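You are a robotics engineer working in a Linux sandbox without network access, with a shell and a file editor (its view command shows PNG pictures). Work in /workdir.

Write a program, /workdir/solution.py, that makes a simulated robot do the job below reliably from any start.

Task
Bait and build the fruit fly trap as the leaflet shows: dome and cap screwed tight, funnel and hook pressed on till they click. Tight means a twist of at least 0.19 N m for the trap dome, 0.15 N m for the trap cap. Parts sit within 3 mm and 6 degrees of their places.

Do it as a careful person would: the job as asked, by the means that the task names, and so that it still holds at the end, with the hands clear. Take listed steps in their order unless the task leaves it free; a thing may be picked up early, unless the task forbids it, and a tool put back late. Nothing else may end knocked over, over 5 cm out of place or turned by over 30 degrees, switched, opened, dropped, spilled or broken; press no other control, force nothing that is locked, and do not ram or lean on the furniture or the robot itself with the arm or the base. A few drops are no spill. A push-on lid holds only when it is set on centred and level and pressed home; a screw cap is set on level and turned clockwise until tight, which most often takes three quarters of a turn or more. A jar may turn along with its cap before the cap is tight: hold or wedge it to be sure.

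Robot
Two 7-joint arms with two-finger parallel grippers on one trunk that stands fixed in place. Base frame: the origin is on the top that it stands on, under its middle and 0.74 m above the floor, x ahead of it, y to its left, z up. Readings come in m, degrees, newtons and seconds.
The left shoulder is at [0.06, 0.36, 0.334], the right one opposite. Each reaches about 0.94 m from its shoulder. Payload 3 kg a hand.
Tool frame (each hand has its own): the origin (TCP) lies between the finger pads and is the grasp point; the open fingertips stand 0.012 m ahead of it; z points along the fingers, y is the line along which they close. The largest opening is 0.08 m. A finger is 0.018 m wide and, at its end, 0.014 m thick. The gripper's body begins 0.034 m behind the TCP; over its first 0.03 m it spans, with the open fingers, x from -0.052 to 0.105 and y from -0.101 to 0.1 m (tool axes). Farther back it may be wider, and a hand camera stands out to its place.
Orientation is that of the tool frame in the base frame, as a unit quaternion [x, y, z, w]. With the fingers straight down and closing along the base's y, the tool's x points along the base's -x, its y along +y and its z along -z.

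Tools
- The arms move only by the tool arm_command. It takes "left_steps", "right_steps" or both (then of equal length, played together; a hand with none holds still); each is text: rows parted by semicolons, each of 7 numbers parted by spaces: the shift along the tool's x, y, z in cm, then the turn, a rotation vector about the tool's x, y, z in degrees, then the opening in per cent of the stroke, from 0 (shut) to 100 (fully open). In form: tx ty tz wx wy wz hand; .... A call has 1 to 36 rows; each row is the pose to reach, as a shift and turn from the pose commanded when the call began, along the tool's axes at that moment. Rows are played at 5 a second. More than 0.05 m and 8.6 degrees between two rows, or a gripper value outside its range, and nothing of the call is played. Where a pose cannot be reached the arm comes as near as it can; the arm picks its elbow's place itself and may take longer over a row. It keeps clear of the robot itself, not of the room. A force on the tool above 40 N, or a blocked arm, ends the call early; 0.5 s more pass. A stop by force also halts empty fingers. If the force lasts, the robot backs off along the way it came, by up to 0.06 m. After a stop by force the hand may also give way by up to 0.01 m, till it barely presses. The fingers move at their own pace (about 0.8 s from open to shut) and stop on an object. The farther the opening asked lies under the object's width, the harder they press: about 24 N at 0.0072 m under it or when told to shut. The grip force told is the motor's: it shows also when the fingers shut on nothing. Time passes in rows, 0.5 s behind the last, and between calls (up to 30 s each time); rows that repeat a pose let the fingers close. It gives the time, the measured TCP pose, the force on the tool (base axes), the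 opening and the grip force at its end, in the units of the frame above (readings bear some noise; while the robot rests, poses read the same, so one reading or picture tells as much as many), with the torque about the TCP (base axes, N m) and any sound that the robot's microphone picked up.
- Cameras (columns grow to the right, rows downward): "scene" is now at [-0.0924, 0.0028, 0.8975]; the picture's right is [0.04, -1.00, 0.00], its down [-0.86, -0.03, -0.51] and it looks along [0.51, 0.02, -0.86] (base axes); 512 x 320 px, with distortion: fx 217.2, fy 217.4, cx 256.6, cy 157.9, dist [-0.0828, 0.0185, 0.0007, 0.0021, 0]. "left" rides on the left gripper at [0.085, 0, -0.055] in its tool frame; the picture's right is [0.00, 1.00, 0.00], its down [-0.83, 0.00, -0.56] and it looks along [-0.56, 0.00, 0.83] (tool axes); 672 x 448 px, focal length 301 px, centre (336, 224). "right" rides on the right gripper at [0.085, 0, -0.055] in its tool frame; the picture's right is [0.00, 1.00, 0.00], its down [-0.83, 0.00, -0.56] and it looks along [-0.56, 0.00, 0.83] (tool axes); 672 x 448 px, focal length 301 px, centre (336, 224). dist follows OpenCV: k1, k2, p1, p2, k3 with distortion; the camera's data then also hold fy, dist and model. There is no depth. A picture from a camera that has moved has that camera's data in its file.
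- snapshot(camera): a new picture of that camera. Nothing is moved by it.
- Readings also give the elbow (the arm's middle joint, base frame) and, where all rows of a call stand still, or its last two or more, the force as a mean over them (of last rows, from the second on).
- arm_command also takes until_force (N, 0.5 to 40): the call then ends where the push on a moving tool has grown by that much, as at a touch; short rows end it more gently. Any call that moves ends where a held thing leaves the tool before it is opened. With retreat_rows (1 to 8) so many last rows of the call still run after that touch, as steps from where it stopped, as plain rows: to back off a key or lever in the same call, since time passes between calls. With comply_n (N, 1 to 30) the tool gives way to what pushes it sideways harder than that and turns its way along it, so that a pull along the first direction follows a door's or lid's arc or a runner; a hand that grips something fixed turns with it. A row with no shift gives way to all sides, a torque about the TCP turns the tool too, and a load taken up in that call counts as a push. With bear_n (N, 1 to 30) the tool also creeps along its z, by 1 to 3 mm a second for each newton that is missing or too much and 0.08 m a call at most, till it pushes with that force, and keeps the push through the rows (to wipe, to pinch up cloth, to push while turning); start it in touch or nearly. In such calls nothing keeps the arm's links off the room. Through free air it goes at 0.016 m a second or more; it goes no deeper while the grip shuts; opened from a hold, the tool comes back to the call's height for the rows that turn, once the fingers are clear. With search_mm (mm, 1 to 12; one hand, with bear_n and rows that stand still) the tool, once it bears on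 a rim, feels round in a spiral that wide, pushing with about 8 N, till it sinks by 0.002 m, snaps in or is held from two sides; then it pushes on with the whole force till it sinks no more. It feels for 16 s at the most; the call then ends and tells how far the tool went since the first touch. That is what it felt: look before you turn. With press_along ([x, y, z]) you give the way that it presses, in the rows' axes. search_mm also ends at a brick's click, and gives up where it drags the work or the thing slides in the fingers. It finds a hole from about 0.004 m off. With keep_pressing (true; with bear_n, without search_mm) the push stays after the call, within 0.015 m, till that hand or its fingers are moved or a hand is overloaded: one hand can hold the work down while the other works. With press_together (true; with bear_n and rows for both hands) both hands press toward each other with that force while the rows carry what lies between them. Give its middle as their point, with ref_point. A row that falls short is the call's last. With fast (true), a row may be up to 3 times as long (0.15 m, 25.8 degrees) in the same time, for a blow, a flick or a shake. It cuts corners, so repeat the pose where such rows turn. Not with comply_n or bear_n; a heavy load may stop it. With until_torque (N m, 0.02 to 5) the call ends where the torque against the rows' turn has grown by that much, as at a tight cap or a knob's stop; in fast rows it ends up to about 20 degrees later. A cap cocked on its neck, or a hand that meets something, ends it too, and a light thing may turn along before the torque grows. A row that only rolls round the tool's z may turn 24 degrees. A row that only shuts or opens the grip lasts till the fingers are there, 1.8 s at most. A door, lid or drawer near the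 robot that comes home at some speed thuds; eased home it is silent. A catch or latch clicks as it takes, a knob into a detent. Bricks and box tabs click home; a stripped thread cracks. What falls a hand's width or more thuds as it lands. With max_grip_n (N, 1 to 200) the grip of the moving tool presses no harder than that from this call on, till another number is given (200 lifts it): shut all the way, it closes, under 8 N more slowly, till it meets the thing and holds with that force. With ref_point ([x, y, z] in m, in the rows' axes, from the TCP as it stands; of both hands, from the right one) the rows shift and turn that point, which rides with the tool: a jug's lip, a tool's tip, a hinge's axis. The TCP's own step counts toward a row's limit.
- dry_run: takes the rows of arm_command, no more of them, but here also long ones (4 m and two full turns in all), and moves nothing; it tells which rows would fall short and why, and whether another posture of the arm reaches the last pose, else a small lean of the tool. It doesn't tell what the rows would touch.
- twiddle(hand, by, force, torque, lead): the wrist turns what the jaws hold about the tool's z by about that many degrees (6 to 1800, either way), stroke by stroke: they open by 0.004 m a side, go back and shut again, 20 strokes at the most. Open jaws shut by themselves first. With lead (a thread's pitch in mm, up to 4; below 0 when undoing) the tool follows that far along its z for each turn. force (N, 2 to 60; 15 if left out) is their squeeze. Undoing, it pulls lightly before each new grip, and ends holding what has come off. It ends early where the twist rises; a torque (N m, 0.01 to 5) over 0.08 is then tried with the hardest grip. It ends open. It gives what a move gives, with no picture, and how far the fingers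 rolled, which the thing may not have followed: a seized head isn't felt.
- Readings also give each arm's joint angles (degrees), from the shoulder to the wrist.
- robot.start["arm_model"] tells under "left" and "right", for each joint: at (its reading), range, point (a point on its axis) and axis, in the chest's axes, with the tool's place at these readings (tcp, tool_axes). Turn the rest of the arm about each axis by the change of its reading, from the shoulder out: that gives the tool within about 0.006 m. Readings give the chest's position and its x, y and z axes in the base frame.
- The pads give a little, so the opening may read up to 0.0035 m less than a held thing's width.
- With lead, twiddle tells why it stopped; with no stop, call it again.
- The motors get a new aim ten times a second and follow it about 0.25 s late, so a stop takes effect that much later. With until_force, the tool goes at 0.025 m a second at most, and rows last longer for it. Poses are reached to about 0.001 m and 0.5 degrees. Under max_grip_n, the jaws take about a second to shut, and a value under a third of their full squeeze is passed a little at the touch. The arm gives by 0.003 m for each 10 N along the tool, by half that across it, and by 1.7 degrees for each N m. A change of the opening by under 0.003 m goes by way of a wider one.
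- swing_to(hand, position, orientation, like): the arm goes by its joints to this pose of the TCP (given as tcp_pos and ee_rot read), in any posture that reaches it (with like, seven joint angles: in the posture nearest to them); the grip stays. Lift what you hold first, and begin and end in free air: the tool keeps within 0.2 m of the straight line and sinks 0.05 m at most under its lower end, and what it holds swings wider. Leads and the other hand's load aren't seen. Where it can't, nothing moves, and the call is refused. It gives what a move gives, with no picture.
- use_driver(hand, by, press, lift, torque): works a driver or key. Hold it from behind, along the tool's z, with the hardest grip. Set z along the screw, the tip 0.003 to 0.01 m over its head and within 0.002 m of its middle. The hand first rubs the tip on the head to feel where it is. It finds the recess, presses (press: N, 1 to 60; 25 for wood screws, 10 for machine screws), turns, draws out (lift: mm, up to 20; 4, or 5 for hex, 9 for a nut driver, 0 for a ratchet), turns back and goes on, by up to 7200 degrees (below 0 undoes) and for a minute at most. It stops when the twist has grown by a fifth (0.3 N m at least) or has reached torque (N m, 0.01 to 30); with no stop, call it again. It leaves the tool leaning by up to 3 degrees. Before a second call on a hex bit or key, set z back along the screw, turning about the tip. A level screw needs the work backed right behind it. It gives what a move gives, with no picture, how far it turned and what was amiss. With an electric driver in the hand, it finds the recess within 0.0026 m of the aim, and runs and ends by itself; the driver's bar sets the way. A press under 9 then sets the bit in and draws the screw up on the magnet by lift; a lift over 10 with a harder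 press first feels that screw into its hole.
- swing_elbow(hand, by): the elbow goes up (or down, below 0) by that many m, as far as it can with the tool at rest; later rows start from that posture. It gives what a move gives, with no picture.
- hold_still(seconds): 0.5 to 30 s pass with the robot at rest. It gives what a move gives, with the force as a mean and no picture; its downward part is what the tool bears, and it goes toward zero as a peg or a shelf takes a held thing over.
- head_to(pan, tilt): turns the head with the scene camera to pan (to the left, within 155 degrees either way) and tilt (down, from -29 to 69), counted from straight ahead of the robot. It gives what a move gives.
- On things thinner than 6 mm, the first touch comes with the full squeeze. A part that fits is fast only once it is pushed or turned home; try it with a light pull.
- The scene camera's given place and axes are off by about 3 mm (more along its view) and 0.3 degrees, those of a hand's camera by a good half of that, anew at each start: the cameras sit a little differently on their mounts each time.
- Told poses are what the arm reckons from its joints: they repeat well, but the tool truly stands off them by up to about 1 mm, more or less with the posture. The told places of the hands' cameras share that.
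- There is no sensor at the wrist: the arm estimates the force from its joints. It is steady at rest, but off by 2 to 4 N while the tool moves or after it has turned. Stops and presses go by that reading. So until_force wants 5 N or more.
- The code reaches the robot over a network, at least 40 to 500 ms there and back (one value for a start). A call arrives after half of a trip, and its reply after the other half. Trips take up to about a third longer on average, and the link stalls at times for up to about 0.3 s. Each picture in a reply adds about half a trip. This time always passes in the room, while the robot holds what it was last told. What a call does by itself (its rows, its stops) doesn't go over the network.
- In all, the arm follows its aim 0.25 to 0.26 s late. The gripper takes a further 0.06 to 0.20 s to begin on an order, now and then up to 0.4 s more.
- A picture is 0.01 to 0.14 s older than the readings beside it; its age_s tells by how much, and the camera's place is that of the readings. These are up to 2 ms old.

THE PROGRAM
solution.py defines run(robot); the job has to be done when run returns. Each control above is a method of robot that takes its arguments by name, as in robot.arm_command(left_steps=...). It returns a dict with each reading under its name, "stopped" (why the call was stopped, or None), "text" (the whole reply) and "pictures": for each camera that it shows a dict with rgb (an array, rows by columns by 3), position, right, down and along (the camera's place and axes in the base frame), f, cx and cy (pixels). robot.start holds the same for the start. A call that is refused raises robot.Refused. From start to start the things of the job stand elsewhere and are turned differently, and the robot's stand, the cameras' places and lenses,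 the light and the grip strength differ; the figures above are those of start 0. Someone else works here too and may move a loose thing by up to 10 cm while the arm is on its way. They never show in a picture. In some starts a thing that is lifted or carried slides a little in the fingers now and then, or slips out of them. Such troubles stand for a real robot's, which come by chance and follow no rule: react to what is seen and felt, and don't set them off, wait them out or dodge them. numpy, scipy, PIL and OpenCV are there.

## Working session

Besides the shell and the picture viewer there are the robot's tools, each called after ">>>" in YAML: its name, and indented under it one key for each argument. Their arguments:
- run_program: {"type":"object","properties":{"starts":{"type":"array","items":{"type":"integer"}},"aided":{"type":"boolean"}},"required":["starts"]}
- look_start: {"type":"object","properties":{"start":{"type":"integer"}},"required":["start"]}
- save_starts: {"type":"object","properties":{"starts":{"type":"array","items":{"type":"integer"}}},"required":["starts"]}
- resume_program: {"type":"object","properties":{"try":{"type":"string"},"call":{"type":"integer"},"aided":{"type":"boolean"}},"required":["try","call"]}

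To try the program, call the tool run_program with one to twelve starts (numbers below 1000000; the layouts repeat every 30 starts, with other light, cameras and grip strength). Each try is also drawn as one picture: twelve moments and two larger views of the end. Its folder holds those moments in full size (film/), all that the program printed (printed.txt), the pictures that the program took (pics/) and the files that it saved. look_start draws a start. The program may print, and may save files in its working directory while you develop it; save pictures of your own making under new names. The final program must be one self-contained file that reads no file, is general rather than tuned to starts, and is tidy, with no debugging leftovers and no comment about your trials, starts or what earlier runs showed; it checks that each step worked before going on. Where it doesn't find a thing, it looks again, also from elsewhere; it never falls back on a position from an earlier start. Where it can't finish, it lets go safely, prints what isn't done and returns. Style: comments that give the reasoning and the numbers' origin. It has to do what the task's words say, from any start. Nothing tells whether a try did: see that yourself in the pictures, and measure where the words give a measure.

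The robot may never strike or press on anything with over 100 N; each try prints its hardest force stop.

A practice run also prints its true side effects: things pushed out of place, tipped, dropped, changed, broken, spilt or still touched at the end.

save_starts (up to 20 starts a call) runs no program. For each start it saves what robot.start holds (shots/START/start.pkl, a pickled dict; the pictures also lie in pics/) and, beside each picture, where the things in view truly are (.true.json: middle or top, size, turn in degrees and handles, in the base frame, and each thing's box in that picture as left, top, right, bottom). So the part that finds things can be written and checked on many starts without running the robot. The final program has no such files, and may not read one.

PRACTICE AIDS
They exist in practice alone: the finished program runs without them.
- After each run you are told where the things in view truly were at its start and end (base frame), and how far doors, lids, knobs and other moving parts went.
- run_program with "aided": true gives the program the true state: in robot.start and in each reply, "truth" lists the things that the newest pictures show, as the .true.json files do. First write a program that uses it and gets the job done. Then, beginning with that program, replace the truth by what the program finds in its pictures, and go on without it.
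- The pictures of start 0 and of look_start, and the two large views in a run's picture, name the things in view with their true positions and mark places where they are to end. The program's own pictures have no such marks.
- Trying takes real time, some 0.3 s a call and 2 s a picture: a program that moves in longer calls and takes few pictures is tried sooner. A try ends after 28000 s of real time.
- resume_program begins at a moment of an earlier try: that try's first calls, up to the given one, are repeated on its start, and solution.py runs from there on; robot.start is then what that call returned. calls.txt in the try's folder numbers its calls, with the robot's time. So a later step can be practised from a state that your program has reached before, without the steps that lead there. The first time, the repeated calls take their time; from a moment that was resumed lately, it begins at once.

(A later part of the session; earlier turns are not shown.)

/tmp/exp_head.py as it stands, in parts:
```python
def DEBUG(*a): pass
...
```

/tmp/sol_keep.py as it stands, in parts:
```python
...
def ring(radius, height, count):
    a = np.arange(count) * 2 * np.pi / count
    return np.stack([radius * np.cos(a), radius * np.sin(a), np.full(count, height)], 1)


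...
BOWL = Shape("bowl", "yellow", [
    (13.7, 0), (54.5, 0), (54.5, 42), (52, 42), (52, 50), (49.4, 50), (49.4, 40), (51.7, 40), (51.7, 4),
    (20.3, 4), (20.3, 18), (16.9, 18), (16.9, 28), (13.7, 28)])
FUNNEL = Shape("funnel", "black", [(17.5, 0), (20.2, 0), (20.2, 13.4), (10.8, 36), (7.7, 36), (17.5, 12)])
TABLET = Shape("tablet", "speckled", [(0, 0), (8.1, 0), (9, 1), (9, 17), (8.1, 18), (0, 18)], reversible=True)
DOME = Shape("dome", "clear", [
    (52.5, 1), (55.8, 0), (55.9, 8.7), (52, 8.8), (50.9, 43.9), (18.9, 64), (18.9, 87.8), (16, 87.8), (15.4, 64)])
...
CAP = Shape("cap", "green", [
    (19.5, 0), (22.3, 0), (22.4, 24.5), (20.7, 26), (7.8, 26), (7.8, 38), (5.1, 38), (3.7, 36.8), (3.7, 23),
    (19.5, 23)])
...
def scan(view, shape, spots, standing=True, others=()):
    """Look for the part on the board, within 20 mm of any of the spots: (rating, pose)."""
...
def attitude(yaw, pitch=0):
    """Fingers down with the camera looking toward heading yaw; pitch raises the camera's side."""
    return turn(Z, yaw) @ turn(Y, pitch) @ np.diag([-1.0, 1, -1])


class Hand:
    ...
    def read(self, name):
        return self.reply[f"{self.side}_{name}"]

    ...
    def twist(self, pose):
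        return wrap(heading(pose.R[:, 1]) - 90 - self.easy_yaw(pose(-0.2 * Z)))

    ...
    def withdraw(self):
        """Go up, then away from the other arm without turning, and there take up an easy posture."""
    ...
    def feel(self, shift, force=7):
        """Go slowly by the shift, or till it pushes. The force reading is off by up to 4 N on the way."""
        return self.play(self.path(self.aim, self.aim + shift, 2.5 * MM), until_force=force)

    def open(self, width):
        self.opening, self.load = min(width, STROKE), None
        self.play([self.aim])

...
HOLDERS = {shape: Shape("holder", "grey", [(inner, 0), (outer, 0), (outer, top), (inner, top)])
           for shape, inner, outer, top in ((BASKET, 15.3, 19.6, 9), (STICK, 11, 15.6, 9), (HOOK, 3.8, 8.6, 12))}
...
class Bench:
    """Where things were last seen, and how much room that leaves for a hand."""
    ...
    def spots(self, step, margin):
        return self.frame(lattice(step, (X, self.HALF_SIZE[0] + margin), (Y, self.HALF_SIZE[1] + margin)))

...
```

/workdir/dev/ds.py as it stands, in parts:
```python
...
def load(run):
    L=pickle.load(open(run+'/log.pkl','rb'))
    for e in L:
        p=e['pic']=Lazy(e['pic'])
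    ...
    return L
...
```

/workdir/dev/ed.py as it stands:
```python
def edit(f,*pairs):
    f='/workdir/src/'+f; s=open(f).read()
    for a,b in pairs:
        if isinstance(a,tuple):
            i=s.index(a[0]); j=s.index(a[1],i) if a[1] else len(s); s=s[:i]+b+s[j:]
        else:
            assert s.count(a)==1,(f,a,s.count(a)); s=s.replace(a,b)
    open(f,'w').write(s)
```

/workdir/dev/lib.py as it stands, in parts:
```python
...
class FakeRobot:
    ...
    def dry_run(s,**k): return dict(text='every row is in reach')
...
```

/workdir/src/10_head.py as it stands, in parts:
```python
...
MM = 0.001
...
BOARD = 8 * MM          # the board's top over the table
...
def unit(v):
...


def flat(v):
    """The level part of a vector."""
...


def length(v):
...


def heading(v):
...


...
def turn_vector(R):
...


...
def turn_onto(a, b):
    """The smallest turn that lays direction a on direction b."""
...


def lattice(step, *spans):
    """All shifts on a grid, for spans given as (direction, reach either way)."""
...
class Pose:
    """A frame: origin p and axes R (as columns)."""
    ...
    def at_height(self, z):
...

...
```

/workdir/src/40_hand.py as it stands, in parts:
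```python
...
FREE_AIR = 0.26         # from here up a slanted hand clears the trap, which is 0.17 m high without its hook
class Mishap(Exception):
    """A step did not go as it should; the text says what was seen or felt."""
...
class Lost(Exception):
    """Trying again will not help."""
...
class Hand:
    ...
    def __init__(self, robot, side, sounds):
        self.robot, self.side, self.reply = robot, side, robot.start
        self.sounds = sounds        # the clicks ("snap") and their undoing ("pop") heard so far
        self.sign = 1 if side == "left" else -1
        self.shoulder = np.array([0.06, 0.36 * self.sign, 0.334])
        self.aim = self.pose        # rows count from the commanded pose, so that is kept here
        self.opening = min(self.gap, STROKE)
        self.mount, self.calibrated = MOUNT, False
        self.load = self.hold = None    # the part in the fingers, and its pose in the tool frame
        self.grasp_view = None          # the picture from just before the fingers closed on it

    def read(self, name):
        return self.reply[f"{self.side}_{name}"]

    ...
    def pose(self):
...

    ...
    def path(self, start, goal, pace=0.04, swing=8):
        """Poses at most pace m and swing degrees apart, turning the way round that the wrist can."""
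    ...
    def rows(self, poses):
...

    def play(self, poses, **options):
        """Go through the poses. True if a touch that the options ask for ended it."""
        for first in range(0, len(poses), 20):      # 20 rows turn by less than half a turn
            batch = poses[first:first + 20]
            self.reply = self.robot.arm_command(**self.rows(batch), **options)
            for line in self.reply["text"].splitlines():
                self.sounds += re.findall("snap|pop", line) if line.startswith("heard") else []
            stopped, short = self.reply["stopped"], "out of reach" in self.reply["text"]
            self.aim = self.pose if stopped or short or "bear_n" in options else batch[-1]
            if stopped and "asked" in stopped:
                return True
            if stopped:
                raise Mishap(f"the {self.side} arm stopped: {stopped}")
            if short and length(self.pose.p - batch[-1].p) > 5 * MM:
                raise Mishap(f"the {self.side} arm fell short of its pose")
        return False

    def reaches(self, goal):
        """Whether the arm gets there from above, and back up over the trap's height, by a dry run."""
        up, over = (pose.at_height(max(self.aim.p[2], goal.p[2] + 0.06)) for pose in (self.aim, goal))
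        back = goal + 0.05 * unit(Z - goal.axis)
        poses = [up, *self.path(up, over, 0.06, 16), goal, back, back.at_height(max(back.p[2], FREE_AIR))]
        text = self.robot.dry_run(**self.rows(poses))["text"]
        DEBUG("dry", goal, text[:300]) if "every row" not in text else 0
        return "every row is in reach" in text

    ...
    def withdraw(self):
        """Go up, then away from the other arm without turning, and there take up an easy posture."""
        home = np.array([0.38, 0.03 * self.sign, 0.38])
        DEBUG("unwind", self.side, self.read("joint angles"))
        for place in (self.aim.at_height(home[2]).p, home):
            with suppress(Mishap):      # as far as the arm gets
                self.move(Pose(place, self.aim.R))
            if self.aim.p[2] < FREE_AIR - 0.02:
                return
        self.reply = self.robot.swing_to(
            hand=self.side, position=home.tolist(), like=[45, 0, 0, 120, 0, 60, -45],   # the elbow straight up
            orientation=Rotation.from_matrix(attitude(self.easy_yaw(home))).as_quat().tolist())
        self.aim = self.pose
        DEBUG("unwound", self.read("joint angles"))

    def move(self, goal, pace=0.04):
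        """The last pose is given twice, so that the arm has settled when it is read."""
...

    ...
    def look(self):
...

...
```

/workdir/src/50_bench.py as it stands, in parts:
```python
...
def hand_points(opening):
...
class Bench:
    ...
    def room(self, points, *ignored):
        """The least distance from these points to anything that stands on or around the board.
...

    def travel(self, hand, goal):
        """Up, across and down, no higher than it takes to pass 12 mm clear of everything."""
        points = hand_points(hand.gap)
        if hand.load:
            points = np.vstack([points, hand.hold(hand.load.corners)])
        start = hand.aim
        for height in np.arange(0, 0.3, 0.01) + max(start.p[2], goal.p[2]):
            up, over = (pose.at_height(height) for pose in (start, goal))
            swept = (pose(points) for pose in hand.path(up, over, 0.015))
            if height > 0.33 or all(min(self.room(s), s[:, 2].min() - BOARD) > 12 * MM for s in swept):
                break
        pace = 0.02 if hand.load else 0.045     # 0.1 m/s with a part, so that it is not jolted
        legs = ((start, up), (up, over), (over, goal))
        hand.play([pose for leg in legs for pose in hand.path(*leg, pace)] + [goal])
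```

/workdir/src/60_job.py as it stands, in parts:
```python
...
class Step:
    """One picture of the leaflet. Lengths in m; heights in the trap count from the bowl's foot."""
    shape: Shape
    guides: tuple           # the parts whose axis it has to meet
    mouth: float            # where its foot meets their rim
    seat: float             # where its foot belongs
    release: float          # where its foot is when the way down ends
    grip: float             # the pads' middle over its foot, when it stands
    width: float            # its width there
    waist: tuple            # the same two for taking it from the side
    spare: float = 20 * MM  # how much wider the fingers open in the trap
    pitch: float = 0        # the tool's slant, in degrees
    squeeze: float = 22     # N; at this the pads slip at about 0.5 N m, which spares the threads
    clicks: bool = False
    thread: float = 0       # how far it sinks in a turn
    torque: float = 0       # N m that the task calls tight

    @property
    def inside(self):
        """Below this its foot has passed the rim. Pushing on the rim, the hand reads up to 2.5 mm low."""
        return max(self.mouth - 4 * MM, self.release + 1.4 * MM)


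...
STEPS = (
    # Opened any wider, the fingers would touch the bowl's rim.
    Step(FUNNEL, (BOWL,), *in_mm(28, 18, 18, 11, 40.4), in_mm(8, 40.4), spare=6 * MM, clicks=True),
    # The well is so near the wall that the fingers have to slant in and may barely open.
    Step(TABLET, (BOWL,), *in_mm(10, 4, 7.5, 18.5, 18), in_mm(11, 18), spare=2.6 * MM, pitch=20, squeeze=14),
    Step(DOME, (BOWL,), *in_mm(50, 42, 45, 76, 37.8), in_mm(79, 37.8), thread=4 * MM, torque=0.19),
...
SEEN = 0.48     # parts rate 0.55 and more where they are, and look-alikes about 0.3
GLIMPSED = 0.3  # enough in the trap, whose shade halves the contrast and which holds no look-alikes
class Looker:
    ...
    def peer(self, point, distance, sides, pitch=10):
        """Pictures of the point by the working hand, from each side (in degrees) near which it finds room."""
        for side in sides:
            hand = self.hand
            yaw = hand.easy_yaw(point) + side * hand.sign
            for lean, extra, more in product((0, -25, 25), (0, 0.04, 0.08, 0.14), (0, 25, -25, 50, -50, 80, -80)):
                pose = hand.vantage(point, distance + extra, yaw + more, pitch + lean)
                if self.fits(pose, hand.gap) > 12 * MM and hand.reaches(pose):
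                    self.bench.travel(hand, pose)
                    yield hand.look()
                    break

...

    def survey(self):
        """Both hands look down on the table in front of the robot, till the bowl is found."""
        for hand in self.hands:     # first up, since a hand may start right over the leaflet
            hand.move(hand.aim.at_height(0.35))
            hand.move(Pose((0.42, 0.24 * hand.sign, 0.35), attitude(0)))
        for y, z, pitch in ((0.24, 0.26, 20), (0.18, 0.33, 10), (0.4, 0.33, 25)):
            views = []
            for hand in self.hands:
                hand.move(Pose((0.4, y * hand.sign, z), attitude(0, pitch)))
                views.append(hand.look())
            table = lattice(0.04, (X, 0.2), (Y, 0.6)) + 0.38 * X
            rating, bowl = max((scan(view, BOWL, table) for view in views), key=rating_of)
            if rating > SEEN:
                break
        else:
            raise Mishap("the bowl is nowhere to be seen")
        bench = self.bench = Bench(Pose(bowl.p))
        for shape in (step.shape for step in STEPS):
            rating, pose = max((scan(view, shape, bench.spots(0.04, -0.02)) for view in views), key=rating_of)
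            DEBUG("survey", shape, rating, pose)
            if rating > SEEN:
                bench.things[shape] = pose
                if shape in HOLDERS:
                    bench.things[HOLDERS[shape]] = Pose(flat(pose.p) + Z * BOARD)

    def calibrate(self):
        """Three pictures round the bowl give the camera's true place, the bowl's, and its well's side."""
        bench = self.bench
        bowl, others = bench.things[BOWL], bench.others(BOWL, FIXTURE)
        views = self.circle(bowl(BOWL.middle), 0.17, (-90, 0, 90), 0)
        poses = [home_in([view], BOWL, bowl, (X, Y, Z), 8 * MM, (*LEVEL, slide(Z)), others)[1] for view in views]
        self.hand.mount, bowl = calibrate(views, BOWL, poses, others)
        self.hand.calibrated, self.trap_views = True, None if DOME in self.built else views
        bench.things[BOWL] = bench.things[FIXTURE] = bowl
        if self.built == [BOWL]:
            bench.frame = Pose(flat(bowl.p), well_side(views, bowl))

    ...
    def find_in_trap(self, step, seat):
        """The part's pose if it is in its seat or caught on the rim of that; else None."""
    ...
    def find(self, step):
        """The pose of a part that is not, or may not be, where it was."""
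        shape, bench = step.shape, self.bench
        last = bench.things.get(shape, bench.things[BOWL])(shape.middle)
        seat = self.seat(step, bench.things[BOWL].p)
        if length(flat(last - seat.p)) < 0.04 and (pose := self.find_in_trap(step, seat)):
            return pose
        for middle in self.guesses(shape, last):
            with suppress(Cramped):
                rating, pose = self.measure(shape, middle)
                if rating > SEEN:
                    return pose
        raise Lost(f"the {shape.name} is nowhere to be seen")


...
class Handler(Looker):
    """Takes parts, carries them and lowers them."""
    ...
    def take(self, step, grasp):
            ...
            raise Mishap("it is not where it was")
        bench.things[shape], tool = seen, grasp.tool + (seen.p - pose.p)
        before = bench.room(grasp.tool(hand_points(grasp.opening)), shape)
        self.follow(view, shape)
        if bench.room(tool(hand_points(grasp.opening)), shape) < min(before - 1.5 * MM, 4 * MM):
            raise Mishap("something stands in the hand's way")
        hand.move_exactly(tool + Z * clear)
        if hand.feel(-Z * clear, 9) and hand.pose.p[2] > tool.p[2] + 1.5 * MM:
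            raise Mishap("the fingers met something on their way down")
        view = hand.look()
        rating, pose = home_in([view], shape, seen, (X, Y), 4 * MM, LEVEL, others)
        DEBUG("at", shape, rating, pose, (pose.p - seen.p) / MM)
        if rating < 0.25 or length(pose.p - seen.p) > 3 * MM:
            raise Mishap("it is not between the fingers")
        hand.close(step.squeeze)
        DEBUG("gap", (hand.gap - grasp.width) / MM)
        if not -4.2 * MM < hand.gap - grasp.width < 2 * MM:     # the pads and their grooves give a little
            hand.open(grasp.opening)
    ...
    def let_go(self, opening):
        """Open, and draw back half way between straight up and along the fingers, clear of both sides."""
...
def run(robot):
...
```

```bash
cd /workdir/dev; cat > /tmp/e.py <<'EOF'
from ed import edit
edit('40_hand.py',
("""        self.grasp_view = None          # the picture from just before the fingers closed on it
""","""        self.grasp_view = None          # the picture from just before the fingers closed on it
        self.promised = self.aim        # the last pose that passed a dry run
        self.barred = []                # such poses that the arm then failed at
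"""),
("""                raise Mishap(f"the {self.side} arm fell short of its pose")
""","""                self.barred.append(self.promised)
                raise Mishap(f"the {self.side} arm fell short of its pose")
"""),
(("    def reaches(self, goal):","    @property\n    def wound_up"),
'''    def reaches(self, goal, crossing=None):
        """Whether the arm gets there, crossing at that height, and back up over the trap's, by a dry run."""
        if any(length(goal.p - bad.p) < 0.01 and length(turn_vector(goal.R.T @ bad.R)) < 10 for bad in self.barred):
            return False
        up, over = (pose.at_height(crossing or max(self.aim.p[2], goal.p[2] + 0.06)) for pose in (self.aim, goal))
        back = goal + 0.05 * unit(Z - goal.axis)
        poses = [up, *self.path(up, over, 0.06, 16), goal, back, back.at_height(max(back.p[2], FREE_AIR))]
        if "every row is in reach" not in self.robot.dry_run(**self.rows(poses))["text"]:
            DEBUG("dry", goal)
            return False
        self.promised = goal
        return True

'''),
(("        for place in (self.aim.at_height(home[2]).p, home):","        self.reply = self.robot.swing_to("),
'''        away = unit(flat(self.aim.p - self.shoulder * (1, -1, 1)))
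        for aside in (0, 0.012, 0.012, 0.02):   # the other arm's shoulder may overhang the hand
            with suppress(Mishap):
                self.move(self.aim + aside * away)
                self.move(self.aim.at_height(home[2]))
            if self.aim.p[2] > FREE_AIR - 0.02:
                break
        else:
            return
        with suppress(Mishap):      # as far as the arm gets
            self.move(Pose(home, self.aim.R))
'''))
edit('50_bench.py',
(("    def travel(self, hand, goal):",None),
'''    def crossing(self, hand, goal):
        """The lowest height at which the hand and its load pass 12 mm clear of everything on the way."""
        points = hand_points(hand.gap)
        if hand.load:
            points = np.vstack([points, hand.hold(hand.load.corners)])
        for height in np.arange(0, 0.3, 0.01) + max(hand.aim.p[2], goal.p[2]):
            swept = (pose(points) for pose in hand.path(hand.aim.at_height(height), goal.at_height(height), 0.015))
            if height > 0.33 or all(min(self.room(s), s[:, 2].min() - BOARD) > 12 * MM for s in swept):
                break
        return height

    def travel(self, hand, goal):
        """Up, across and down."""
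        height = self.crossing(hand, goal)
        up, over = hand.aim.at_height(height), goal.at_height(height)
        pace = 0.02 if hand.load else 0.045     # 0.1 m/s with a part, so that it is not jolted
        legs = ((hand.aim, up), (up, over), (over, goal))
        hand.play([pose for leg in legs for pose in hand.path(*leg, pace)] + [goal])
'''))
edit('60_job.py',
("> 12 * MM and hand.reaches(pose):","> 12 * MM and hand.reaches(pose, self.bench.crossing(hand, pose)):"))
EOF
PYTHONPATH=. python /tmp/e.py; cd ..; sh dev/mk.sh; python -c "import solution"; cat dev/drop.py dev/opt.py
```

```text
# ---- development only: let each part fall once on its way
_DROP = dict(done=set(), rng=None, near=False, only=None)
_insert = Handler.insert
def _dropping_insert(self, step, tool_for):
    hand = self.hand
    if _DROP['rng'] is None:
        _DROP['rng'] = np.random.default_rng(int(np.asarray(hand.robot.start['pictures']['left']['rgb']).sum()))
    rng = _DROP['rng']
    if step.shape in _DROP['done'] or (_DROP['only'] and step.shape.name not in _DROP['only']):
        return _insert(self, step, tool_for)
    _DROP['done'].add(step.shape)
    if _DROP.get('topple'):
        for _ in range(500):
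            spot = flat(hand.aim.p) + flat(rng.uniform(-.07, .07, 3)); yaw = rng.uniform(-180, 180)
            pitch = rng.choice([-1, 1]) * rng.uniform(*((25, 45) if step.shape in (HOOK,) else (40, 60) if step.shape in (STICK, BASKET) else (65, 85))) + step.pitch
            tool = Pose(spot + Z * 0.14, attitude(yaw, pitch))
            if self.fits(tool, .06) > .015 and self.bench.room(spot + ring(.02, .015, 8)) > .01 and hand.strain(tool(-.2*Z))<.05 and abs(hand.twist(tool))<110 and hand.reaches(tool): break
        self.bench.travel(hand, tool); load = hand.load; hand.open(STROKE); hand.move(hand.aim + unit(Z-hand.aim.axis) * .05); hand.close(22); hand.load = load
        DEBUG('DROP', step.shape, tool @ hand.hold)
        raise Mishap('dropped for the test')
    play = hand.play
    def cut(poses, **o):
        del hand.play
        d = np.array([length(flat(p.p - self.bench.frame.p)) for p in poses])
        ok = np.nonzero(d < 0.08 if _DROP['near'] else d > 0.085 + step.shape.radius)[0]
        k = rng.choice(ok[:-3] if _DROP['near'] else ok)
        rows = hand.rows(poses[:k + 1] + [poses[k]] * 2); key = list(rows)[0]; r = rows[key].split('; ')[-36:]
        r[-3:] = [' '.join(x.split()[:6] + ['%.1f' % (100 * (hand.gap + 0.012) / STROKE)]) for x in r[-3:]]
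        hand.reply = hand.robot.arm_command(**{key: '; '.join(r)}); hand.aim = poses[k]
        play([poses[k] + Z * 0.03]); hand.close(22)
        DEBUG('DROP', step.shape, poses[k] @ hand.hold)
        raise Mishap('dropped for the test')
    hand.play = cut
    return _insert(self, step, tool_for)
Handler.insert = _dropping_insert
_DROP.update(near=True)
```

```bash
cd /workdir/dev; cat > /tmp/t.py <<'EOF'
import glob,re,numpy as np,os
home=dict(funnel=(305,200),tablet=(405,200),dome=(385,330),cap=(325,-210),basket=(305,-110),stick=(405,-110),hook=(425,-230),bowl=(345,40))
rad=dict(funnel=20,tablet=9,dome=56,cap=22,basket=19,stick=15,hook=9,bowl=72)
order=['funnel','tablet','dome','basket','stick','cap','hook','bowl']
seen={}
for d in sorted(glob.glob('/workdir/runs/*')):
    if not os.path.exists(d+'/debug.txt'): continue
    T=open(d+'/debug.txt').read()
    if 'for the test' in T or 'DROP' in T: continue
    for m in re.finditer(r'PRINT The (\w+): (it is not where it was|it is not between|the fingers did not|the fingers met)',T):
        n=m[1]; k=re.search(r'measure %s (0\.[5-9]\d) \[([^\]]*)\]'%n,T[m.end():])
        if not k: continue
        p=np.array(k[2].split(),float)[:2]; dd=p-home[n]
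        gap=min((np.linalg.norm(p-home[o])-rad[n]-rad[o],o) for o in order[order.index(n)+1:])
        seen[(d.split('start')[1],n)]='%s %s %.0f@%.0f gap %.0f %s'%(d.split('start')[1],n,np.linalg.norm(dd),np.degrees(np.arctan2(dd[1],dd[0])),*gap)
print('; '.join(seen.values()))
EOF
python /tmp/t.py
```

```text
3 cap 99@140 gap 116 bowl; 31 cap 56@83 gap 89 hook; 34 basket 1@-81 gap 60 cap; 46 tablet 77@60 gap 22 dome; 49 tablet 0@-45 gap 67 dome; 27 funnel 97@-123 gap 30 bowl; 29 cap 59@101 gap 101 bowl; 59 dome 57@167 gap 175 bowl; 68 funnel 94@-117 gap 20 bowl; 70 tablet 87@-24 gap 106 bowl; 72 dome 97@-131 gap 90 bowl; 73 dome 90@43 gap 239 bowl
```

```bash
cd /workdir; cat > dev/move.py <<'EOF'


# ---- development only: carry loose parts to awkward places first, and forget that
_MOVE = dict(n={}, rng=None, home={})
_take = Handler.take
def _noting_take(self, step, grasp):
    _MOVE['home'].setdefault(step.shape, self.bench.things[step.shape]); return _take(self, step, grasp)
Handler.take = _noting_take
_insert = Handler.insert
def _moving_insert(self, step, seat):
    hand, shape = self.hand, step.shape
    if _MOVE['rng'] is None:
        _MOVE['rng'] = np.random.default_rng(int(np.asarray(hand.robot.start['pictures']['left']['rgb']).sum()))
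    rng = _MOVE['rng']; n = _MOVE['n'][shape] = _MOVE['n'].get(shape, 0) + 1
    if shape not in (FUNNEL, TABLET, DOME, CAP) or n > 2:
        return _insert(self, step, seat)
    home = _MOVE['home'][shape]; shoulder = np.array([.06, .36 * np.sign(home.p[1]), 0])
    for k in range(400):
        hard = n == 2 and shape is not TABLET
        a = np.radians(heading(shoulder - home.p) + rng.uniform(-30, 30)) if hard else rng.uniform(0, 7)
        spot = flat(home.p) + np.array([np.cos(a), np.sin(a), 0]) * (0.1 - rng.uniform(0, min(.05, .01 + k * .0003)))
        R = attitude(rng.uniform(-180, 180), step.pitch); R = turn_onto(R @ hand.hold.axis, Z) @ R
        tool = Pose(spot + Z * BOARD - R @ hand.hold.p, R)
        if self.bench.room(spot + ring(shape.radius, .015, 24)) > .018 and abs(hand.twist(tool)) < 140 and self.bench.room(tool(hand_points(hand.gap + .012))) > .004 and hand.reaches(tool): break
    else:
        return _insert(self, step, seat)
    self.bench.travel(hand, tool + Z * .06); hand.move(tool + Z * .01); hand.feel(-Z * .0105, 6); self.let_go(hand.gap + .012)
    DEBUG('PRINT MOVED', shape.name, np.round(spot[:2] / MM))
    hand.withdraw(); self.bench.things[shape] = home
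    raise Mishap('for the test')
Handler.insert = _moving_insert
EOF
sh dev/mk.sh dev/move.py; python -c "import solution"; cat dev/mk.sh
```

```text
cd /workdir; cat src/*.py "$@" dev/debug.py > solution.py; python -m py_compile solution.py
```

>>> run_program:
  starts: [63,74,75,76,77,78]
  aided: true

```text
start 63: the program ran to its end; ended at 1620 s after 967 calls; force stops 0; side effects: none; picture: runs/039_start63/film.png
truly, at the start (base frame, m): yeast tablet middle [0.405, 0.2, 0.017], turned -90.0 degrees; lure basket middle [0.305, -0.11, 0.033], turned -90.0 degrees; lure stick middle [0.405, -0.11, 0.031], turned -90.0 degrees; entry funnel middle [0.305, 0.2, 0.026], turned -90.0 degrees; trap dome middle [0.385, 0.33, 0.052], turned -90.0 degrees; trap cap middle [0.325, -0.21, 0.027], turned -90.0 degrees; hanging hook middle [0.425, -0.23, 0.051], turned -90.0 degrees; fly trap leaflet middle [0.641, 0.025, 0.133], turned -91.0 degrees; trap bowl middle [0.345, 0.04, 0.033], turned -90.0 degrees; fly trap board middle [0.345, 0.04, 0.01], turned -90.0 degrees
truly, at the end (base frame, m): yeast tablet middle [0.309, 0.04, 0.021], turned -121.0 degrees; entry funnel middle [0.345, 0.039, 0.044], turned -61.0 degrees; trap dome middle [0.345, 0.039, 0.094], turned 55.0 degrees; trap cap middle [0.345, 0.039, 0.147], turned -7.0 degrees; hanging hook middle [0.345, 0.039, 0.197], turned -90.0 degrees; folded orange t-shirt middle [0.343, 0.658, 0.029], turned -89.0 degrees; folded orange t-shirt middle [0.337, 0.663, 0.01], turned -91.0 degrees; orange t-shirt middle [0.643, 0.674, 0.05], its own corners (two of the hem, then the upper outer ends) [[0.74, 0.632, 0.006], [0.709, 0.65, 0.005], [0.74, 0.714, 0.034], [0.739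, 0.7, 0.008]], the middle of its top edge [0.587, 0.695, 0.085], 12% lying open; laundry tub middle [0.639, 0.68, 0.04], turned -90.0 degrees

start 74: the program ran to its end; ended at 1606 s after 968 calls; force stops 0; side effects: none; picture: runs/039_start74/film.png
truly, at the start (base frame, m): yeast tablet middle [0.405, 0.2, 0.017], turned -90.0 degrees; lure basket middle [0.305, -0.11, 0.033], turned -90.0 degrees; lure stick middle [0.405, -0.11, 0.031], turned -90.0 degrees; entry funnel middle [0.305, 0.2, 0.026], turned -90.0 degrees; trap dome middle [0.385, 0.33, 0.052], turned -90.0 degrees; trap cap middle [0.325, -0.21, 0.027], turned -90.0 degrees; hanging hook middle [0.425, -0.23, 0.051], turned -90.0 degrees; fly trap leaflet middle [0.642, -0.051, 0.133], turned -90.0 degrees; trap bowl middle [0.345, 0.04, 0.033], turned -90.0 degrees; fly trap board middle [0.345, 0.04, 0.01], turned -90.0 degrees
truly, at the end (base frame, m): yeast tablet middle [0.308, 0.041, 0.021], turned -33.0 degrees; entry funnel middle [0.345, 0.041, 0.044], turned 160.0 degrees; trap dome middle [0.345, 0.041, 0.094], turned 18.0 degrees; trap cap middle [0.345, 0.041, 0.147], turned -44.0 degrees; hanging hook middle [0.345, 0.041, 0.197], turned -91.0 degrees; folded orange t-shirt middle [0.343, 0.658, 0.029], turned -89.0 degrees; folded orange t-shirt middle [0.337, 0.663, 0.01], turned -91.0 degrees; orange t-shirt middle [0.643, 0.674, 0.05], its own corners (two of the hem, then the upper outer ends) [[0.74, 0.632, 0.006], [0.709, 0.65, 0.005], [0.74, 0.714, 0.034], [0.739, 0.7, 0.008]], the middle of its top edge [0.587, 0.695, 0.085], 12% lying open; laundry tub middle [0.639, 0.68, 0.04], turned -90.0 degrees

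start 75: the program ran to its end; ended at 1974 s after 904 calls; force stops 0; side effects: none; picture: runs/039_start75/film.png
truly, at the start (base frame, m): yeast tablet middle [0.405, 0.2, 0.017], turned -90.0 degrees; lure basket middle [0.305, -0.11, 0.033], turned -90.0 degrees; lure stick middle [0.405, -0.11, 0.031], turned -90.0 degrees; entry funnel middle [0.305, 0.2, 0.026], turned -90.0 degrees; trap dome middle [0.385, 0.33, 0.052], turned -90.0 degrees; trap cap middle [0.325, -0.21, 0.027], turned -90.0 degrees; hanging hook middle [0.425, -0.23, 0.051], turned -90.0 degrees; fly trap leaflet middle [0.645, 0.044, 0.133], turned -90.0 degrees; trap bowl middle [0.345, 0.04, 0.033], turned -90.0 degrees; orange t-shirt middle [0.643, 0.674, 0.05], its own corners (two of the hem, then the upper outer ends) [[0.74, 0.632, 0.006], [0.709, 0.65, 0.005], [0.74, 0.714, 0.034], [0.739, 0.7, 0.008]], the middle of its top edge [0.587, 0.695, 0.085], 12% lying open; fly trap board middle [0.345, 0.04, 0.01], turned -90.0 degrees
truly, at the end (base frame, m): yeast tablet middle [0.309, 0.042, 0.021], turned -2.0 degrees; entry funnel middle [0.345, 0.041, 0.044], turned -138.0 degrees; trap dome middle [0.345, 0.041, 0.094], turned 127.0 degrees; trap cap middle [0.345, 0.041, 0.147], turned 3.0 degrees; hanging hook middle [0.345, 0.041, 0.197], turned -92.0 degrees; folded orange t-shirt middle [0.343, 0.658, 0.029], turned -89.0 degrees; folded orange t-shirt middle [0.337, 0.663, 0.01], turned -91.0 degrees; orange t-shirt middle [0.643, 0.674, 0.05], its own corners (two of the hem, then the upper outer ends) [[0.74, 0.632, 0.006], [0.709, 0.65, 0.005], [0.74, 0.714, 0.034], [0.739, 0.7, 0.008]], the middle of its top edge [0.587, 0.695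, 0.085], 12% lying open; laundry tub middle [0.639, 0.68, 0.04], turned -90.0 degrees

start 76: the program ran to its end; ended at 1906 s after 970 calls; force stops 0; side effects: none; picture: runs/039_start76/film.png
truly, at the start (base frame, m): yeast tablet middle [0.405, 0.2, 0.017], turned -90.0 degrees; lure basket middle [0.305, -0.11, 0.033], turned -90.0 degrees; lure stick middle [0.405, -0.11, 0.031], turned -90.0 degrees; entry funnel middle [0.305, 0.2, 0.026], turned -90.0 degrees; trap dome middle [0.385, 0.33, 0.052], turned -90.0 degrees; trap cap middle [0.325, -0.21, 0.027], turned -90.0 degrees; hanging hook middle [0.425, -0.23, 0.051], turned -90.0 degrees; fly trap leaflet middle [0.644, 0.045, 0.133], turned -92.0 degrees; trap bowl middle [0.345, 0.04, 0.033], turned -90.0 degrees
truly, at the end (base frame, m): yeast tablet middle [0.309, 0.041, 0.021], turned 127.0 degrees; entry funnel middle [0.345, 0.041, 0.044], turned -116.0 degrees; trap dome middle [0.345, 0.041, 0.094], turned 26.0 degrees; trap cap middle [0.345, 0.041, 0.147], turned -41.0 degrees; hanging hook middle [0.345, 0.041, 0.197], turned -92.0 degrees; folded orange t-shirt middle [0.344, 0.658, 0.029], turned -89.0 degrees; folded orange t-shirt middle [0.338, 0.663, 0.01], turned -91.0 degrees; orange t-shirt middle [0.644, 0.674, 0.05], its own corners (two of the hem, then the upper outer ends) [[0.741, 0.631, 0.006], [0.709, 0.649, 0.005], [0.74, 0.714, 0.034], [0.739, 0.7, 0.008]], the middle of its top edge [0.587, 0.694, 0.085], 12% lying open; laundry tub middle [0.639, 0.68, 0.04], turned -90.0 degrees

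start 77: the program ran to its end; ended at 1032 s after 621 calls; force stops 0; side effects: none; picture: runs/039_start77/film.png
truly, at the start (base frame, m): yeast tablet middle [0.405, 0.2, 0.017], turned -90.0 degrees; lure basket middle [0.305, -0.11, 0.033], turned -90.0 degrees; lure stick middle [0.405, -0.11, 0.031], turned -90.0 degrees; entry funnel middle [0.305, 0.2, 0.026], turned -90.0 degrees; trap dome middle [0.385, 0.33, 0.052], turned -90.0 degrees; trap cap middle [0.325, -0.21, 0.027], turned -90.0 degrees; hanging hook middle [0.425, -0.23, 0.051], turned -90.0 degrees; fly trap leaflet middle [0.641, 0.006, 0.133], turned -89.0 degrees; trap bowl middle [0.345, 0.04, 0.033], turned -90.0 degrees; fly trap board middle [0.345, 0.04, 0.01], turned -90.0 degrees
truly, at the end (base frame, m): yeast tablet middle [0.319, 0.238, 0.017], turned 87.0 degrees; lure basket middle [0.305, -0.11, 0.033], turned -90.0 degrees; lure stick middle [0.405, -0.11, 0.031], turned -90.0 degrees; entry funnel middle [0.346, 0.04, 0.044], turned 5.0 degrees; trap dome middle [0.389, 0.334, 0.052], turned -91.0 degrees; trap cap middle [0.325, -0.21, 0.027], turned -90.0 degrees; hanging hook middle [0.425, -0.23, 0.051], turned -90.0 degrees; folded orange t-shirt middle [0.344, 0.658, 0.029], turned -89.0 degrees; folded orange t-shirt middle [0.338, 0.663, 0.01], turned -91.0 degrees; orange t-shirt middle [0.644, 0.674, 0.05], its own corners (two of the hem, then the upper outer ends) [[0.741, 0.631, 0.006], [0.709, 0.649, 0.005], [0.74, 0.714, 0.034], [0.739, 0.7, 0.008]], the middle of its top edge [0.587, 0.694, 0.085], 12% lying open; laundry tub middle [0.639, 0.68, 0.04], turned -90.0 degrees

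start 78: the program ran to its end; ended at 1837 s after 998 calls; force stops 0; side effects: none; picture: runs/039_start78/film.png
truly, at the start (base frame, m): lure basket middle [0.305, -0.11, 0.033], turned -90.0 degrees; lure stick middle [0.405, -0.11, 0.031], turned -90.0 degrees; entry funnel middle [0.305, 0.2, 0.026], turned -90.0 degrees; trap dome middle [0.385, 0.33, 0.052], turned -90.0 degrees; trap cap middle [0.325, -0.21, 0.027], turned -90.0 degrees; hanging hook middle [0.425, -0.23, 0.051], turned -90.0 degrees; fly trap leaflet middle [0.644, 0.051, 0.133], turned -91.0 degrees; trap bowl middle [0.345, 0.04, 0.033], turned -90.0 degrees; fly trap board middle [0.345, 0.04, 0.01], turned -90.0 degrees; orange t-shirt middle [0.644, 0.674, 0.05], its own corners (two of the hem, then the upper outer ends) [[0.741, 0.631, 0.006], [0.709, 0.649, 0.005], [0.74, 0.714, 0.034], [0.739, 0.7, 0.008]], the middle of its top edge [0.587, 0.694, 0.085], 12% lying open; laundry tub middle [0.639, 0.68, 0.04], turned -90.0 degrees
truly, at the end (base frame, m): yeast tablet middle [0.309, 0.038, 0.021], turned 147.0 degrees; entry funnel middle [0.345, 0.039, 0.044], turned -24.0 degrees; trap dome middle [0.345, 0.039, 0.094], turned 16.0 degrees; trap cap middle [0.345, 0.039, 0.147], turned 83.0 degrees; hanging hook middle [0.345, 0.039, 0.197], turned -90.0 degrees; folded orange t-shirt middle [0.344, 0.658, 0.029], turned -89.0 degrees; folded orange t-shirt middle [0.338, 0.663, 0.01], turned -91.0 degrees; orange t-shirt middle [0.644, 0.674, 0.05], its own corners (two of the hem, then the upper outer ends) [[0.741, 0.631, 0.006], [0.709, 0.649, 0.005], [0.74, 0.714, 0.034], [0.739, 0.7, 0.008]], the middle of its top edge [0.587, 0.694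, 0.085], 12% lying open; laundry tub middle [0.639, 0.68, 0.04], turned -90.0 degrees
```

```bash
cd /workdir; for r in 63 74 75 76 77 78; do echo -n "$r: "; grep 'PRINT\|follow' runs/039_start$r/debug.txt | grep -v 'for the test\|is in place' | sed 's/ v[0-9]* [0-9]*s//; s/PRINT //; s/The //' | cut -c1-70 | tr '\n' ';' | cut -c1-900; echo; done; grep -v ' dry ' runs/039_start77/debug.txt | awk '/MOVED tablet/{n++} n>=2' | head -40 | cut -c1-150
```

```text
63: 42 MOVED funnel [223. 157.];100 MOVED funnel [219. 239.];210 MOVED tablet [486. 242.];275 MOVED tablet [474. 130.];382 MOVED dome [467. 388.];495 MOVED dome [322. 305.];698 MOVED cap [ 234. -184.];747 cap: it is not between the fingers.;789 MOVED cap [ 249. -278.];966 trap is baited and built.;

74: 41 MOVED funnel [383. 158.];99 MOVED funnel [249. 276.];195 MOVED tablet [487. 154.];256 MOVED tablet [306. 184.];299 tablet: it is not where it was.;407 MOVED dome [400. 424.];540 MOVED dome [323. 317.];734 MOVED cap [ 376. -285.];793 MOVED cap [ 253. -272.];967 trap is baited and built.;

75: 40 MOVED funnel [259. 284.];102 MOVED funnel [216. 212.];200 MOVED tablet [447. 118.];259 MOVED tablet [500. 187.];367 MOVED dome [310. 266.];429 MOVED dome [294. 325.];632 MOVED cap [ 376. -290.];691 MOVED cap [ 233. -212.];903 trap is baited and built.;

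76: 44 MOVED funnel [239. 148.];104 MOVED funnel [206. 208.];233 MOVED tablet [313. 203.];325 MOVED tablet [309. 192.];432 MOVED dome [339. 411.];528 MOVED dome [294. 290.];734 MOVED cap [ 314. -304.];794 MOVED cap [ 256. -271.];969 trap is baited and built.;

77: 36 MOVED funnel [219. 156.];95 MOVED funnel [220. 242.];157 funnel: it is not between the fingers.;261 MOVED tablet [319. 238.];309 tablet: the fingers met something on their way down.;340 tablet: the fingers met something on their way down.;369 tablet: the fingers met something on their way down.;400 tablet: the fingers met something on their way down.;431 tablet: the fingers met something on their way down.;462 tablet: the fingers met something on their way down.;493 tablet: the fingers met something on their way down.;524 tablet: the fingers met something on their way down.;555 tablet: the fingers met something on their way down.;586 tablet: the fingers met something on their way down.;617 tablet: the fingers met something on their way down.;617 Stopping, as the tablet did not get into its place. Not done: tabl;

78: 39 MOVED funnel [214. 180.];100 MOVED funnel [218. 215.];195 MOVED tablet [454. 278.];258 MOVED tablet [446. 111.];360 MOVED dome [441. 406.];477 MOVED dome [319. 311.];532 dome: the right arm stopped: stopped in row 1 (right hand): the he;559 dome: it is not where it was.;767 MOVED cap [ 249. -264.];825 MOVED cap [ 255. -279.];997 trap is baited and built.;
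```

```bash
cd /workdir; grep -v ' dry \|unw' runs/039_start77/debug.txt | awk '$1<20 && /dome/ || $1>=140 && $1<=160 || $1>=261 && $1<=370' | cut -c1-150; echo; grep -v ' dry \|unw' runs/039_start74/debug.txt | awk '$1>=280 && $1<=330' | cut -c1-150;  grep -v ' dry \|unw' runs/039_start63/debug.txt | awk '$1>=735 && $1<=748' | cut -c1-150; grep -v ' dry \|unw' runs/039_start78/debug.txt | awk '$1>=520 && $1<=590' | cut -c1-150
```

```text
8 v1 8s survey dome 0.46 [384.5 330.6   8. ] ERR[-0.5  0.6 -0.1]
140 v24 236s measure funnel 0.77 [220.4 241.5   8. ] ERR[-0.6  0.5  0. ] 0.03
147 v26 260s guide bowl 0.82 [344.9  39.9   8.2] ERR[-0.  -0.1  0.2]
151 v27 265s over funnel 0.83 [220.5 241.5   8. ] ERR[-0.5  0.5  0. ] yaw 0.00 pitch 0.00 70.40
157 v28 274s at funnel 0.02 [216.3 246.9   8. ] ERR[-56.7 -16.1   0. ] [-4.3  5.4  0. ]
157 v28 274s PRINT The funnel: it is not between the fingers.
261 v44 429s PRINT MOVED tablet [319. 238.]
265 v44 437s PRINT The tablet: for the test.
280 v47 455s measure tablet 0.00 [404.1 198.6   8. ] ERR[ 85.1 -39.4   0. ] 0.00
284 v48 468s scan tablet 0.82 [319.4 238.6   8. ] ERR[0.4 0.6 0. ] True
293 v51 479s measure tablet 0.65 [318.8 238.2   8. ] ERR[-0.2  0.2  0. ] -0.02
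300 v53 493s guide bowl 0.81 [345.7  39.9   7.9] ERR[-0.4 -0.1 -0.1]
304 v54 500s over tablet 0.69 [318.6 238.2   8. ] ERR[-0.4  0.2  0. ] yaw 0.00 pitch 20.00 48.00
309 v54 506s PRINT The tablet: the fingers met something on their way down.
324 v57 530s measure tablet 0.64 [318.7 238.3   8. ] ERR[-0.3  0.3  0. ] -0.01
331 v59 546s guide bowl 0.81 [345.5  40.    7.8] ERR[-0.5 -0.1 -0.2]
335 v60 552s over tablet 0.70 [318.6 238.3   8. ] ERR[-0.4  0.3  0. ] yaw 0.00 pitch 20.00 48.00
340 v60 558s PRINT The tablet: the fingers met something on their way down.
355 v63 582s measure tablet 0.65 [318.8 238.1   8. ] ERR[-0.2  0.1  0. ] -0.04
362 v65 598s guide bowl 0.81 [345.5  39.9   8.1] ERR[-0.5 -0.1  0.1]
366 v66 604s over tablet 0.68 [318.6 238.3   8. ] ERR[-0.4  0.3  0. ] yaw 0.00 pitch 20.00 48.00
369 v66 608s PRINT The tablet: the fingers met something on their way down.

288 v51 516s measure tablet 0.68 [306.4 184.8   8. ] ERR[-0.6 -0.2  0. ] -0.03
295 v53 530s guide bowl 0.87 [344.9  40.5   8.1] ERR[-0.1  0.5  0.1]
299 v54 536s over tablet 0.03 [292.8 196.2   8. ] ERR[18.8 -0.8 -1. ] ttilt 3 yaw -30.00 pitch 20.00 48.00
299 v54 536s PRINT The tablet: it is not where it was.
314 v57 561s measure tablet 0.00 [306.2 184.7   8. ] ERR[ 69.2 -24.3   0. ] -0.00
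318 v58 574s scan tablet 0.75 [237.1 209.3   8. ] ERR[0.1 0.3 0. ] True
327 v61 585s measure tablet 0.70 [237.  209.5   8. ] ERR[-0.   0.5  0. ] 0.05
737 v112 1214s guide dome 0.68 [345.4  39.9  50.3] ERR[ 0.6 -0.2  0.2]
737 v112 1214s guide basket 0.82 [345.6  39.2 100.5] ERR[0.2 0.1 0.5]
741 v113 1220s over cap 0.80 [ 233.5 -186.8    8. ] ERR[-0.5  0.2 -0. ] yaw 0.00 pitch 0.00 74.60
747 v114 1228s at cap 0.38 [ 229.6 -186.6    8. ] ERR[-4.4  0.4 -0. ] [-3.9  0.2  0. ]
747 v114 1228s PRINT The cap: it is not between the fingers.
523 v85 927s over dome 0.66 [317.9 311.7   8. ] ERR[-0.1  0.7 -0.1] yaw 0.00 pitch 0.00 67.80
529 v86 935s at dome 0.53 [318.  311.6   8. ] ERR[ 0.   0.6 -0.1] [ 0.1 -0.   0. ]
530 v86 938s gap -0.40
532 v86 941s   ! ['stopped in row 1 (right hand): the held thing left the tool; the commanded pose is now the measured one']
532 v86 941s PRINT The dome: the right arm stopped: stopped in row 1 (right hand): the held thing left the tool; the commanded pose is now the measure
548 v89 970s measure dome 0.70 [318.  310.3   8. ] ERR[-1.   0.3 -0.1] 0.60
555 v91 1001s guide bowl 0.85 [345.7  40.3   8.1] ERR[-0.3  0.3  0.1]
559 v92 1006s over dome 0.04 [321.1 312.5   8. ] ERR[ 67.1 -34.5  -0.1] yaw 0.00 pitch 0.00 67.80
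559 v92 1006s PRINT The dome: it is not where it was.
574 v95 1032s measure dome 0.30 [263.  343.   35.8] tilt 47 ERR[ 37.7 -17.9  14. ] -23.81
578 v96 1065s scan dome 0.68 [253.9 347.1   8. ] ERR[-0.1  0.1 -0.1] True
```

```bash
cd /workdir/dev; cat > /tmp/e.py <<'EOF'
from ed import edit
edit('60_job.py',
(("    def survey(self):","    def calibrate(self):"),
'''    def survey(self):
        """Both hands look down on the table in front of the robot, from more places if anything is missing."""
        for hand in self.hands:     # first up, since a hand may start right over the leaflet
            hand.move(hand.aim.at_height(0.35))
            hand.move(Pose((0.42, 0.24 * hand.sign, 0.35), attitude(0)))
        table = lattice(0.04, (X, 0.2), (Y, 0.6)) + 0.38 * X
        ratings = {step.shape: GLIMPSED for step in STEPS}      # even a doubtful part is worth keeping clear of
        for y, z, pitch in ((0.24, 0.26, 20), (0.18, 0.33, 10), (0.4, 0.33, 25)):
            views = []
            for hand in self.hands:
                hand.move(Pose((0.4, y * hand.sign, z), attitude(0, pitch)))
                views.append(hand.look())
            if self.bench is None:
                rating, bowl = max((scan(view, BOWL, table) for view in views), key=rating_of)
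                if rating < SEEN:
                    continue
                self.bench = Bench(Pose(bowl.p))
            for shape, view in product([shape for shape in ratings if ratings[shape] < SEEN], views):
                rating, pose = scan(view, shape, self.bench.spots(0.04, -0.02))
                if rating > ratings[shape]:
                    DEBUG("survey", shape, rating, pose)
                    ratings[shape], self.bench.things[shape] = rating, pose
                    if shape in HOLDERS:
                        self.bench.things[HOLDERS[shape]] = Pose(flat(pose.p) + Z * BOARD)
            if min(ratings.values()) >= SEEN:
                break
        if self.bench is None:
            raise Lost("the bowl is nowhere to be seen")

'''),
("""        last = bench.things.get(shape, bench.things[BOWL])(shape.middle)
        seat = self.seat(step, bench.things[BOWL].p)
        if length(flat(last - seat.p)) < 0.04 and (pose := self.find_in_trap(step, seat)):
""","""        last = bench.things.get(shape, bench.things[BOWL])(shape.middle)
        seat = self.seat(step, bench.things[BOWL].p)
        if shape in bench.things and length(flat(last - seat.p)) < 0.04 and (pose := self.find_in_trap(step, seat)):
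"""),
("""            raise Mishap("the fingers met something on their way down")
""","""            hand.barred.append(grasp.tool)
            raise Mishap("the fingers met something on their way down")
"""))
edit('40_hand.py',("# such poses that the arm then failed at","# poses that the hand has failed to get to all the same"))
EOF
PYTHONPATH=. python /tmp/e.py; cat ../runs/0{25,28,35,37,39}_*/debug.txt | awk '$4=="survey"{print $5,$6}' | sort | awk '{n[$1]++; if(n[$1]<=5) a[$1]=a[$1]" "$2} END{for(k in a) print k,a[k],n[k]}'; sed -n '/def direct_grasps/,/def cross_grasps/p' ../src/60_job.py
```

```text
funnel  0.96 0.96 0.97 0.97 0.97 54
cap  0.66 0.72 0.73 0.74 0.74 54
basket  0.71 0.74 0.76 0.77 0.77 54
hook  0.71 0.73 0.73 0.74 0.74 54
tablet  0.55 0.71 0.75 0.76 0.76 54
dome  0.46 0.52 0.55 0.58 0.59 54
stick  0.82 0.83 0.84 0.84 0.84 54
    def direct_grasps(self, step, pose, seat):
        """The grasps with which the part can go straight into its seat."""
        if step.shape is HOOK:      # it has room all round up there, so it may be held from any side
            for tool, width, hold in self.cross_grasps(step, pose):
                seated = seat @ hold.inverse()
                if self.fits(seated, width + 20 * MM, HOOK, CAP) > 5 * MM and self.hand.reaches(seated):
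                    yield Grasp(tool, width, (0.3 * angle(seated.axis, -Z) + 0.1 * angle(tool.axis, -Z)) * MM)
        elif pose.tilt < 7:
            for yaw in (*range(-180, 180, 15), heading(self.bench.frame.p - pose.p)):   # the last, for in the bowl
                R = attitude(yaw, step.pitch)
                # Held aslant, a part would swivel into the groove down the pads' middle, so it goes beside that.
                tool = Pose(pose(Z * step.grip) - R @ (Z * PAD + X * 6.5 * MM * bool(step.pitch)), R)
                yield Grasp(tool, step.width, abs(yaw) * 0.04 * MM)

    def detour_grasps(self, step, pose):
        """The grasps with which it can be put down elsewhere; the more upright, the better."""
        for tool, width, hold in self.cross_grasps(step, pose):
            lean = (setting_down(step.shape, hold) @ hold).tilt
            yield Grasp(tool, width, (0.6 * lean + 0.1 * angle(tool.axis, -Z) + 20 * abs(tool.R[2, 1])) * MM)
        if abs(pose.tilt - 90) < 15 and step.shape.height < 0.06:   # by its two ends, just to move it
            middle = pose(step.shape.middle) + Z * (PAD + 2 * MM)
            for yaw in heading(pose.axis) + np.array([-90, 90]):
                yield Grasp(Pose(middle, attitude(yaw)), step.shape.height, 70 * MM)

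    def cross_grasps(self, step, pose):
```

```bash
cd /workdir; sh dev/mk.sh; python -c "import solution"
```

```text
(no output)
```

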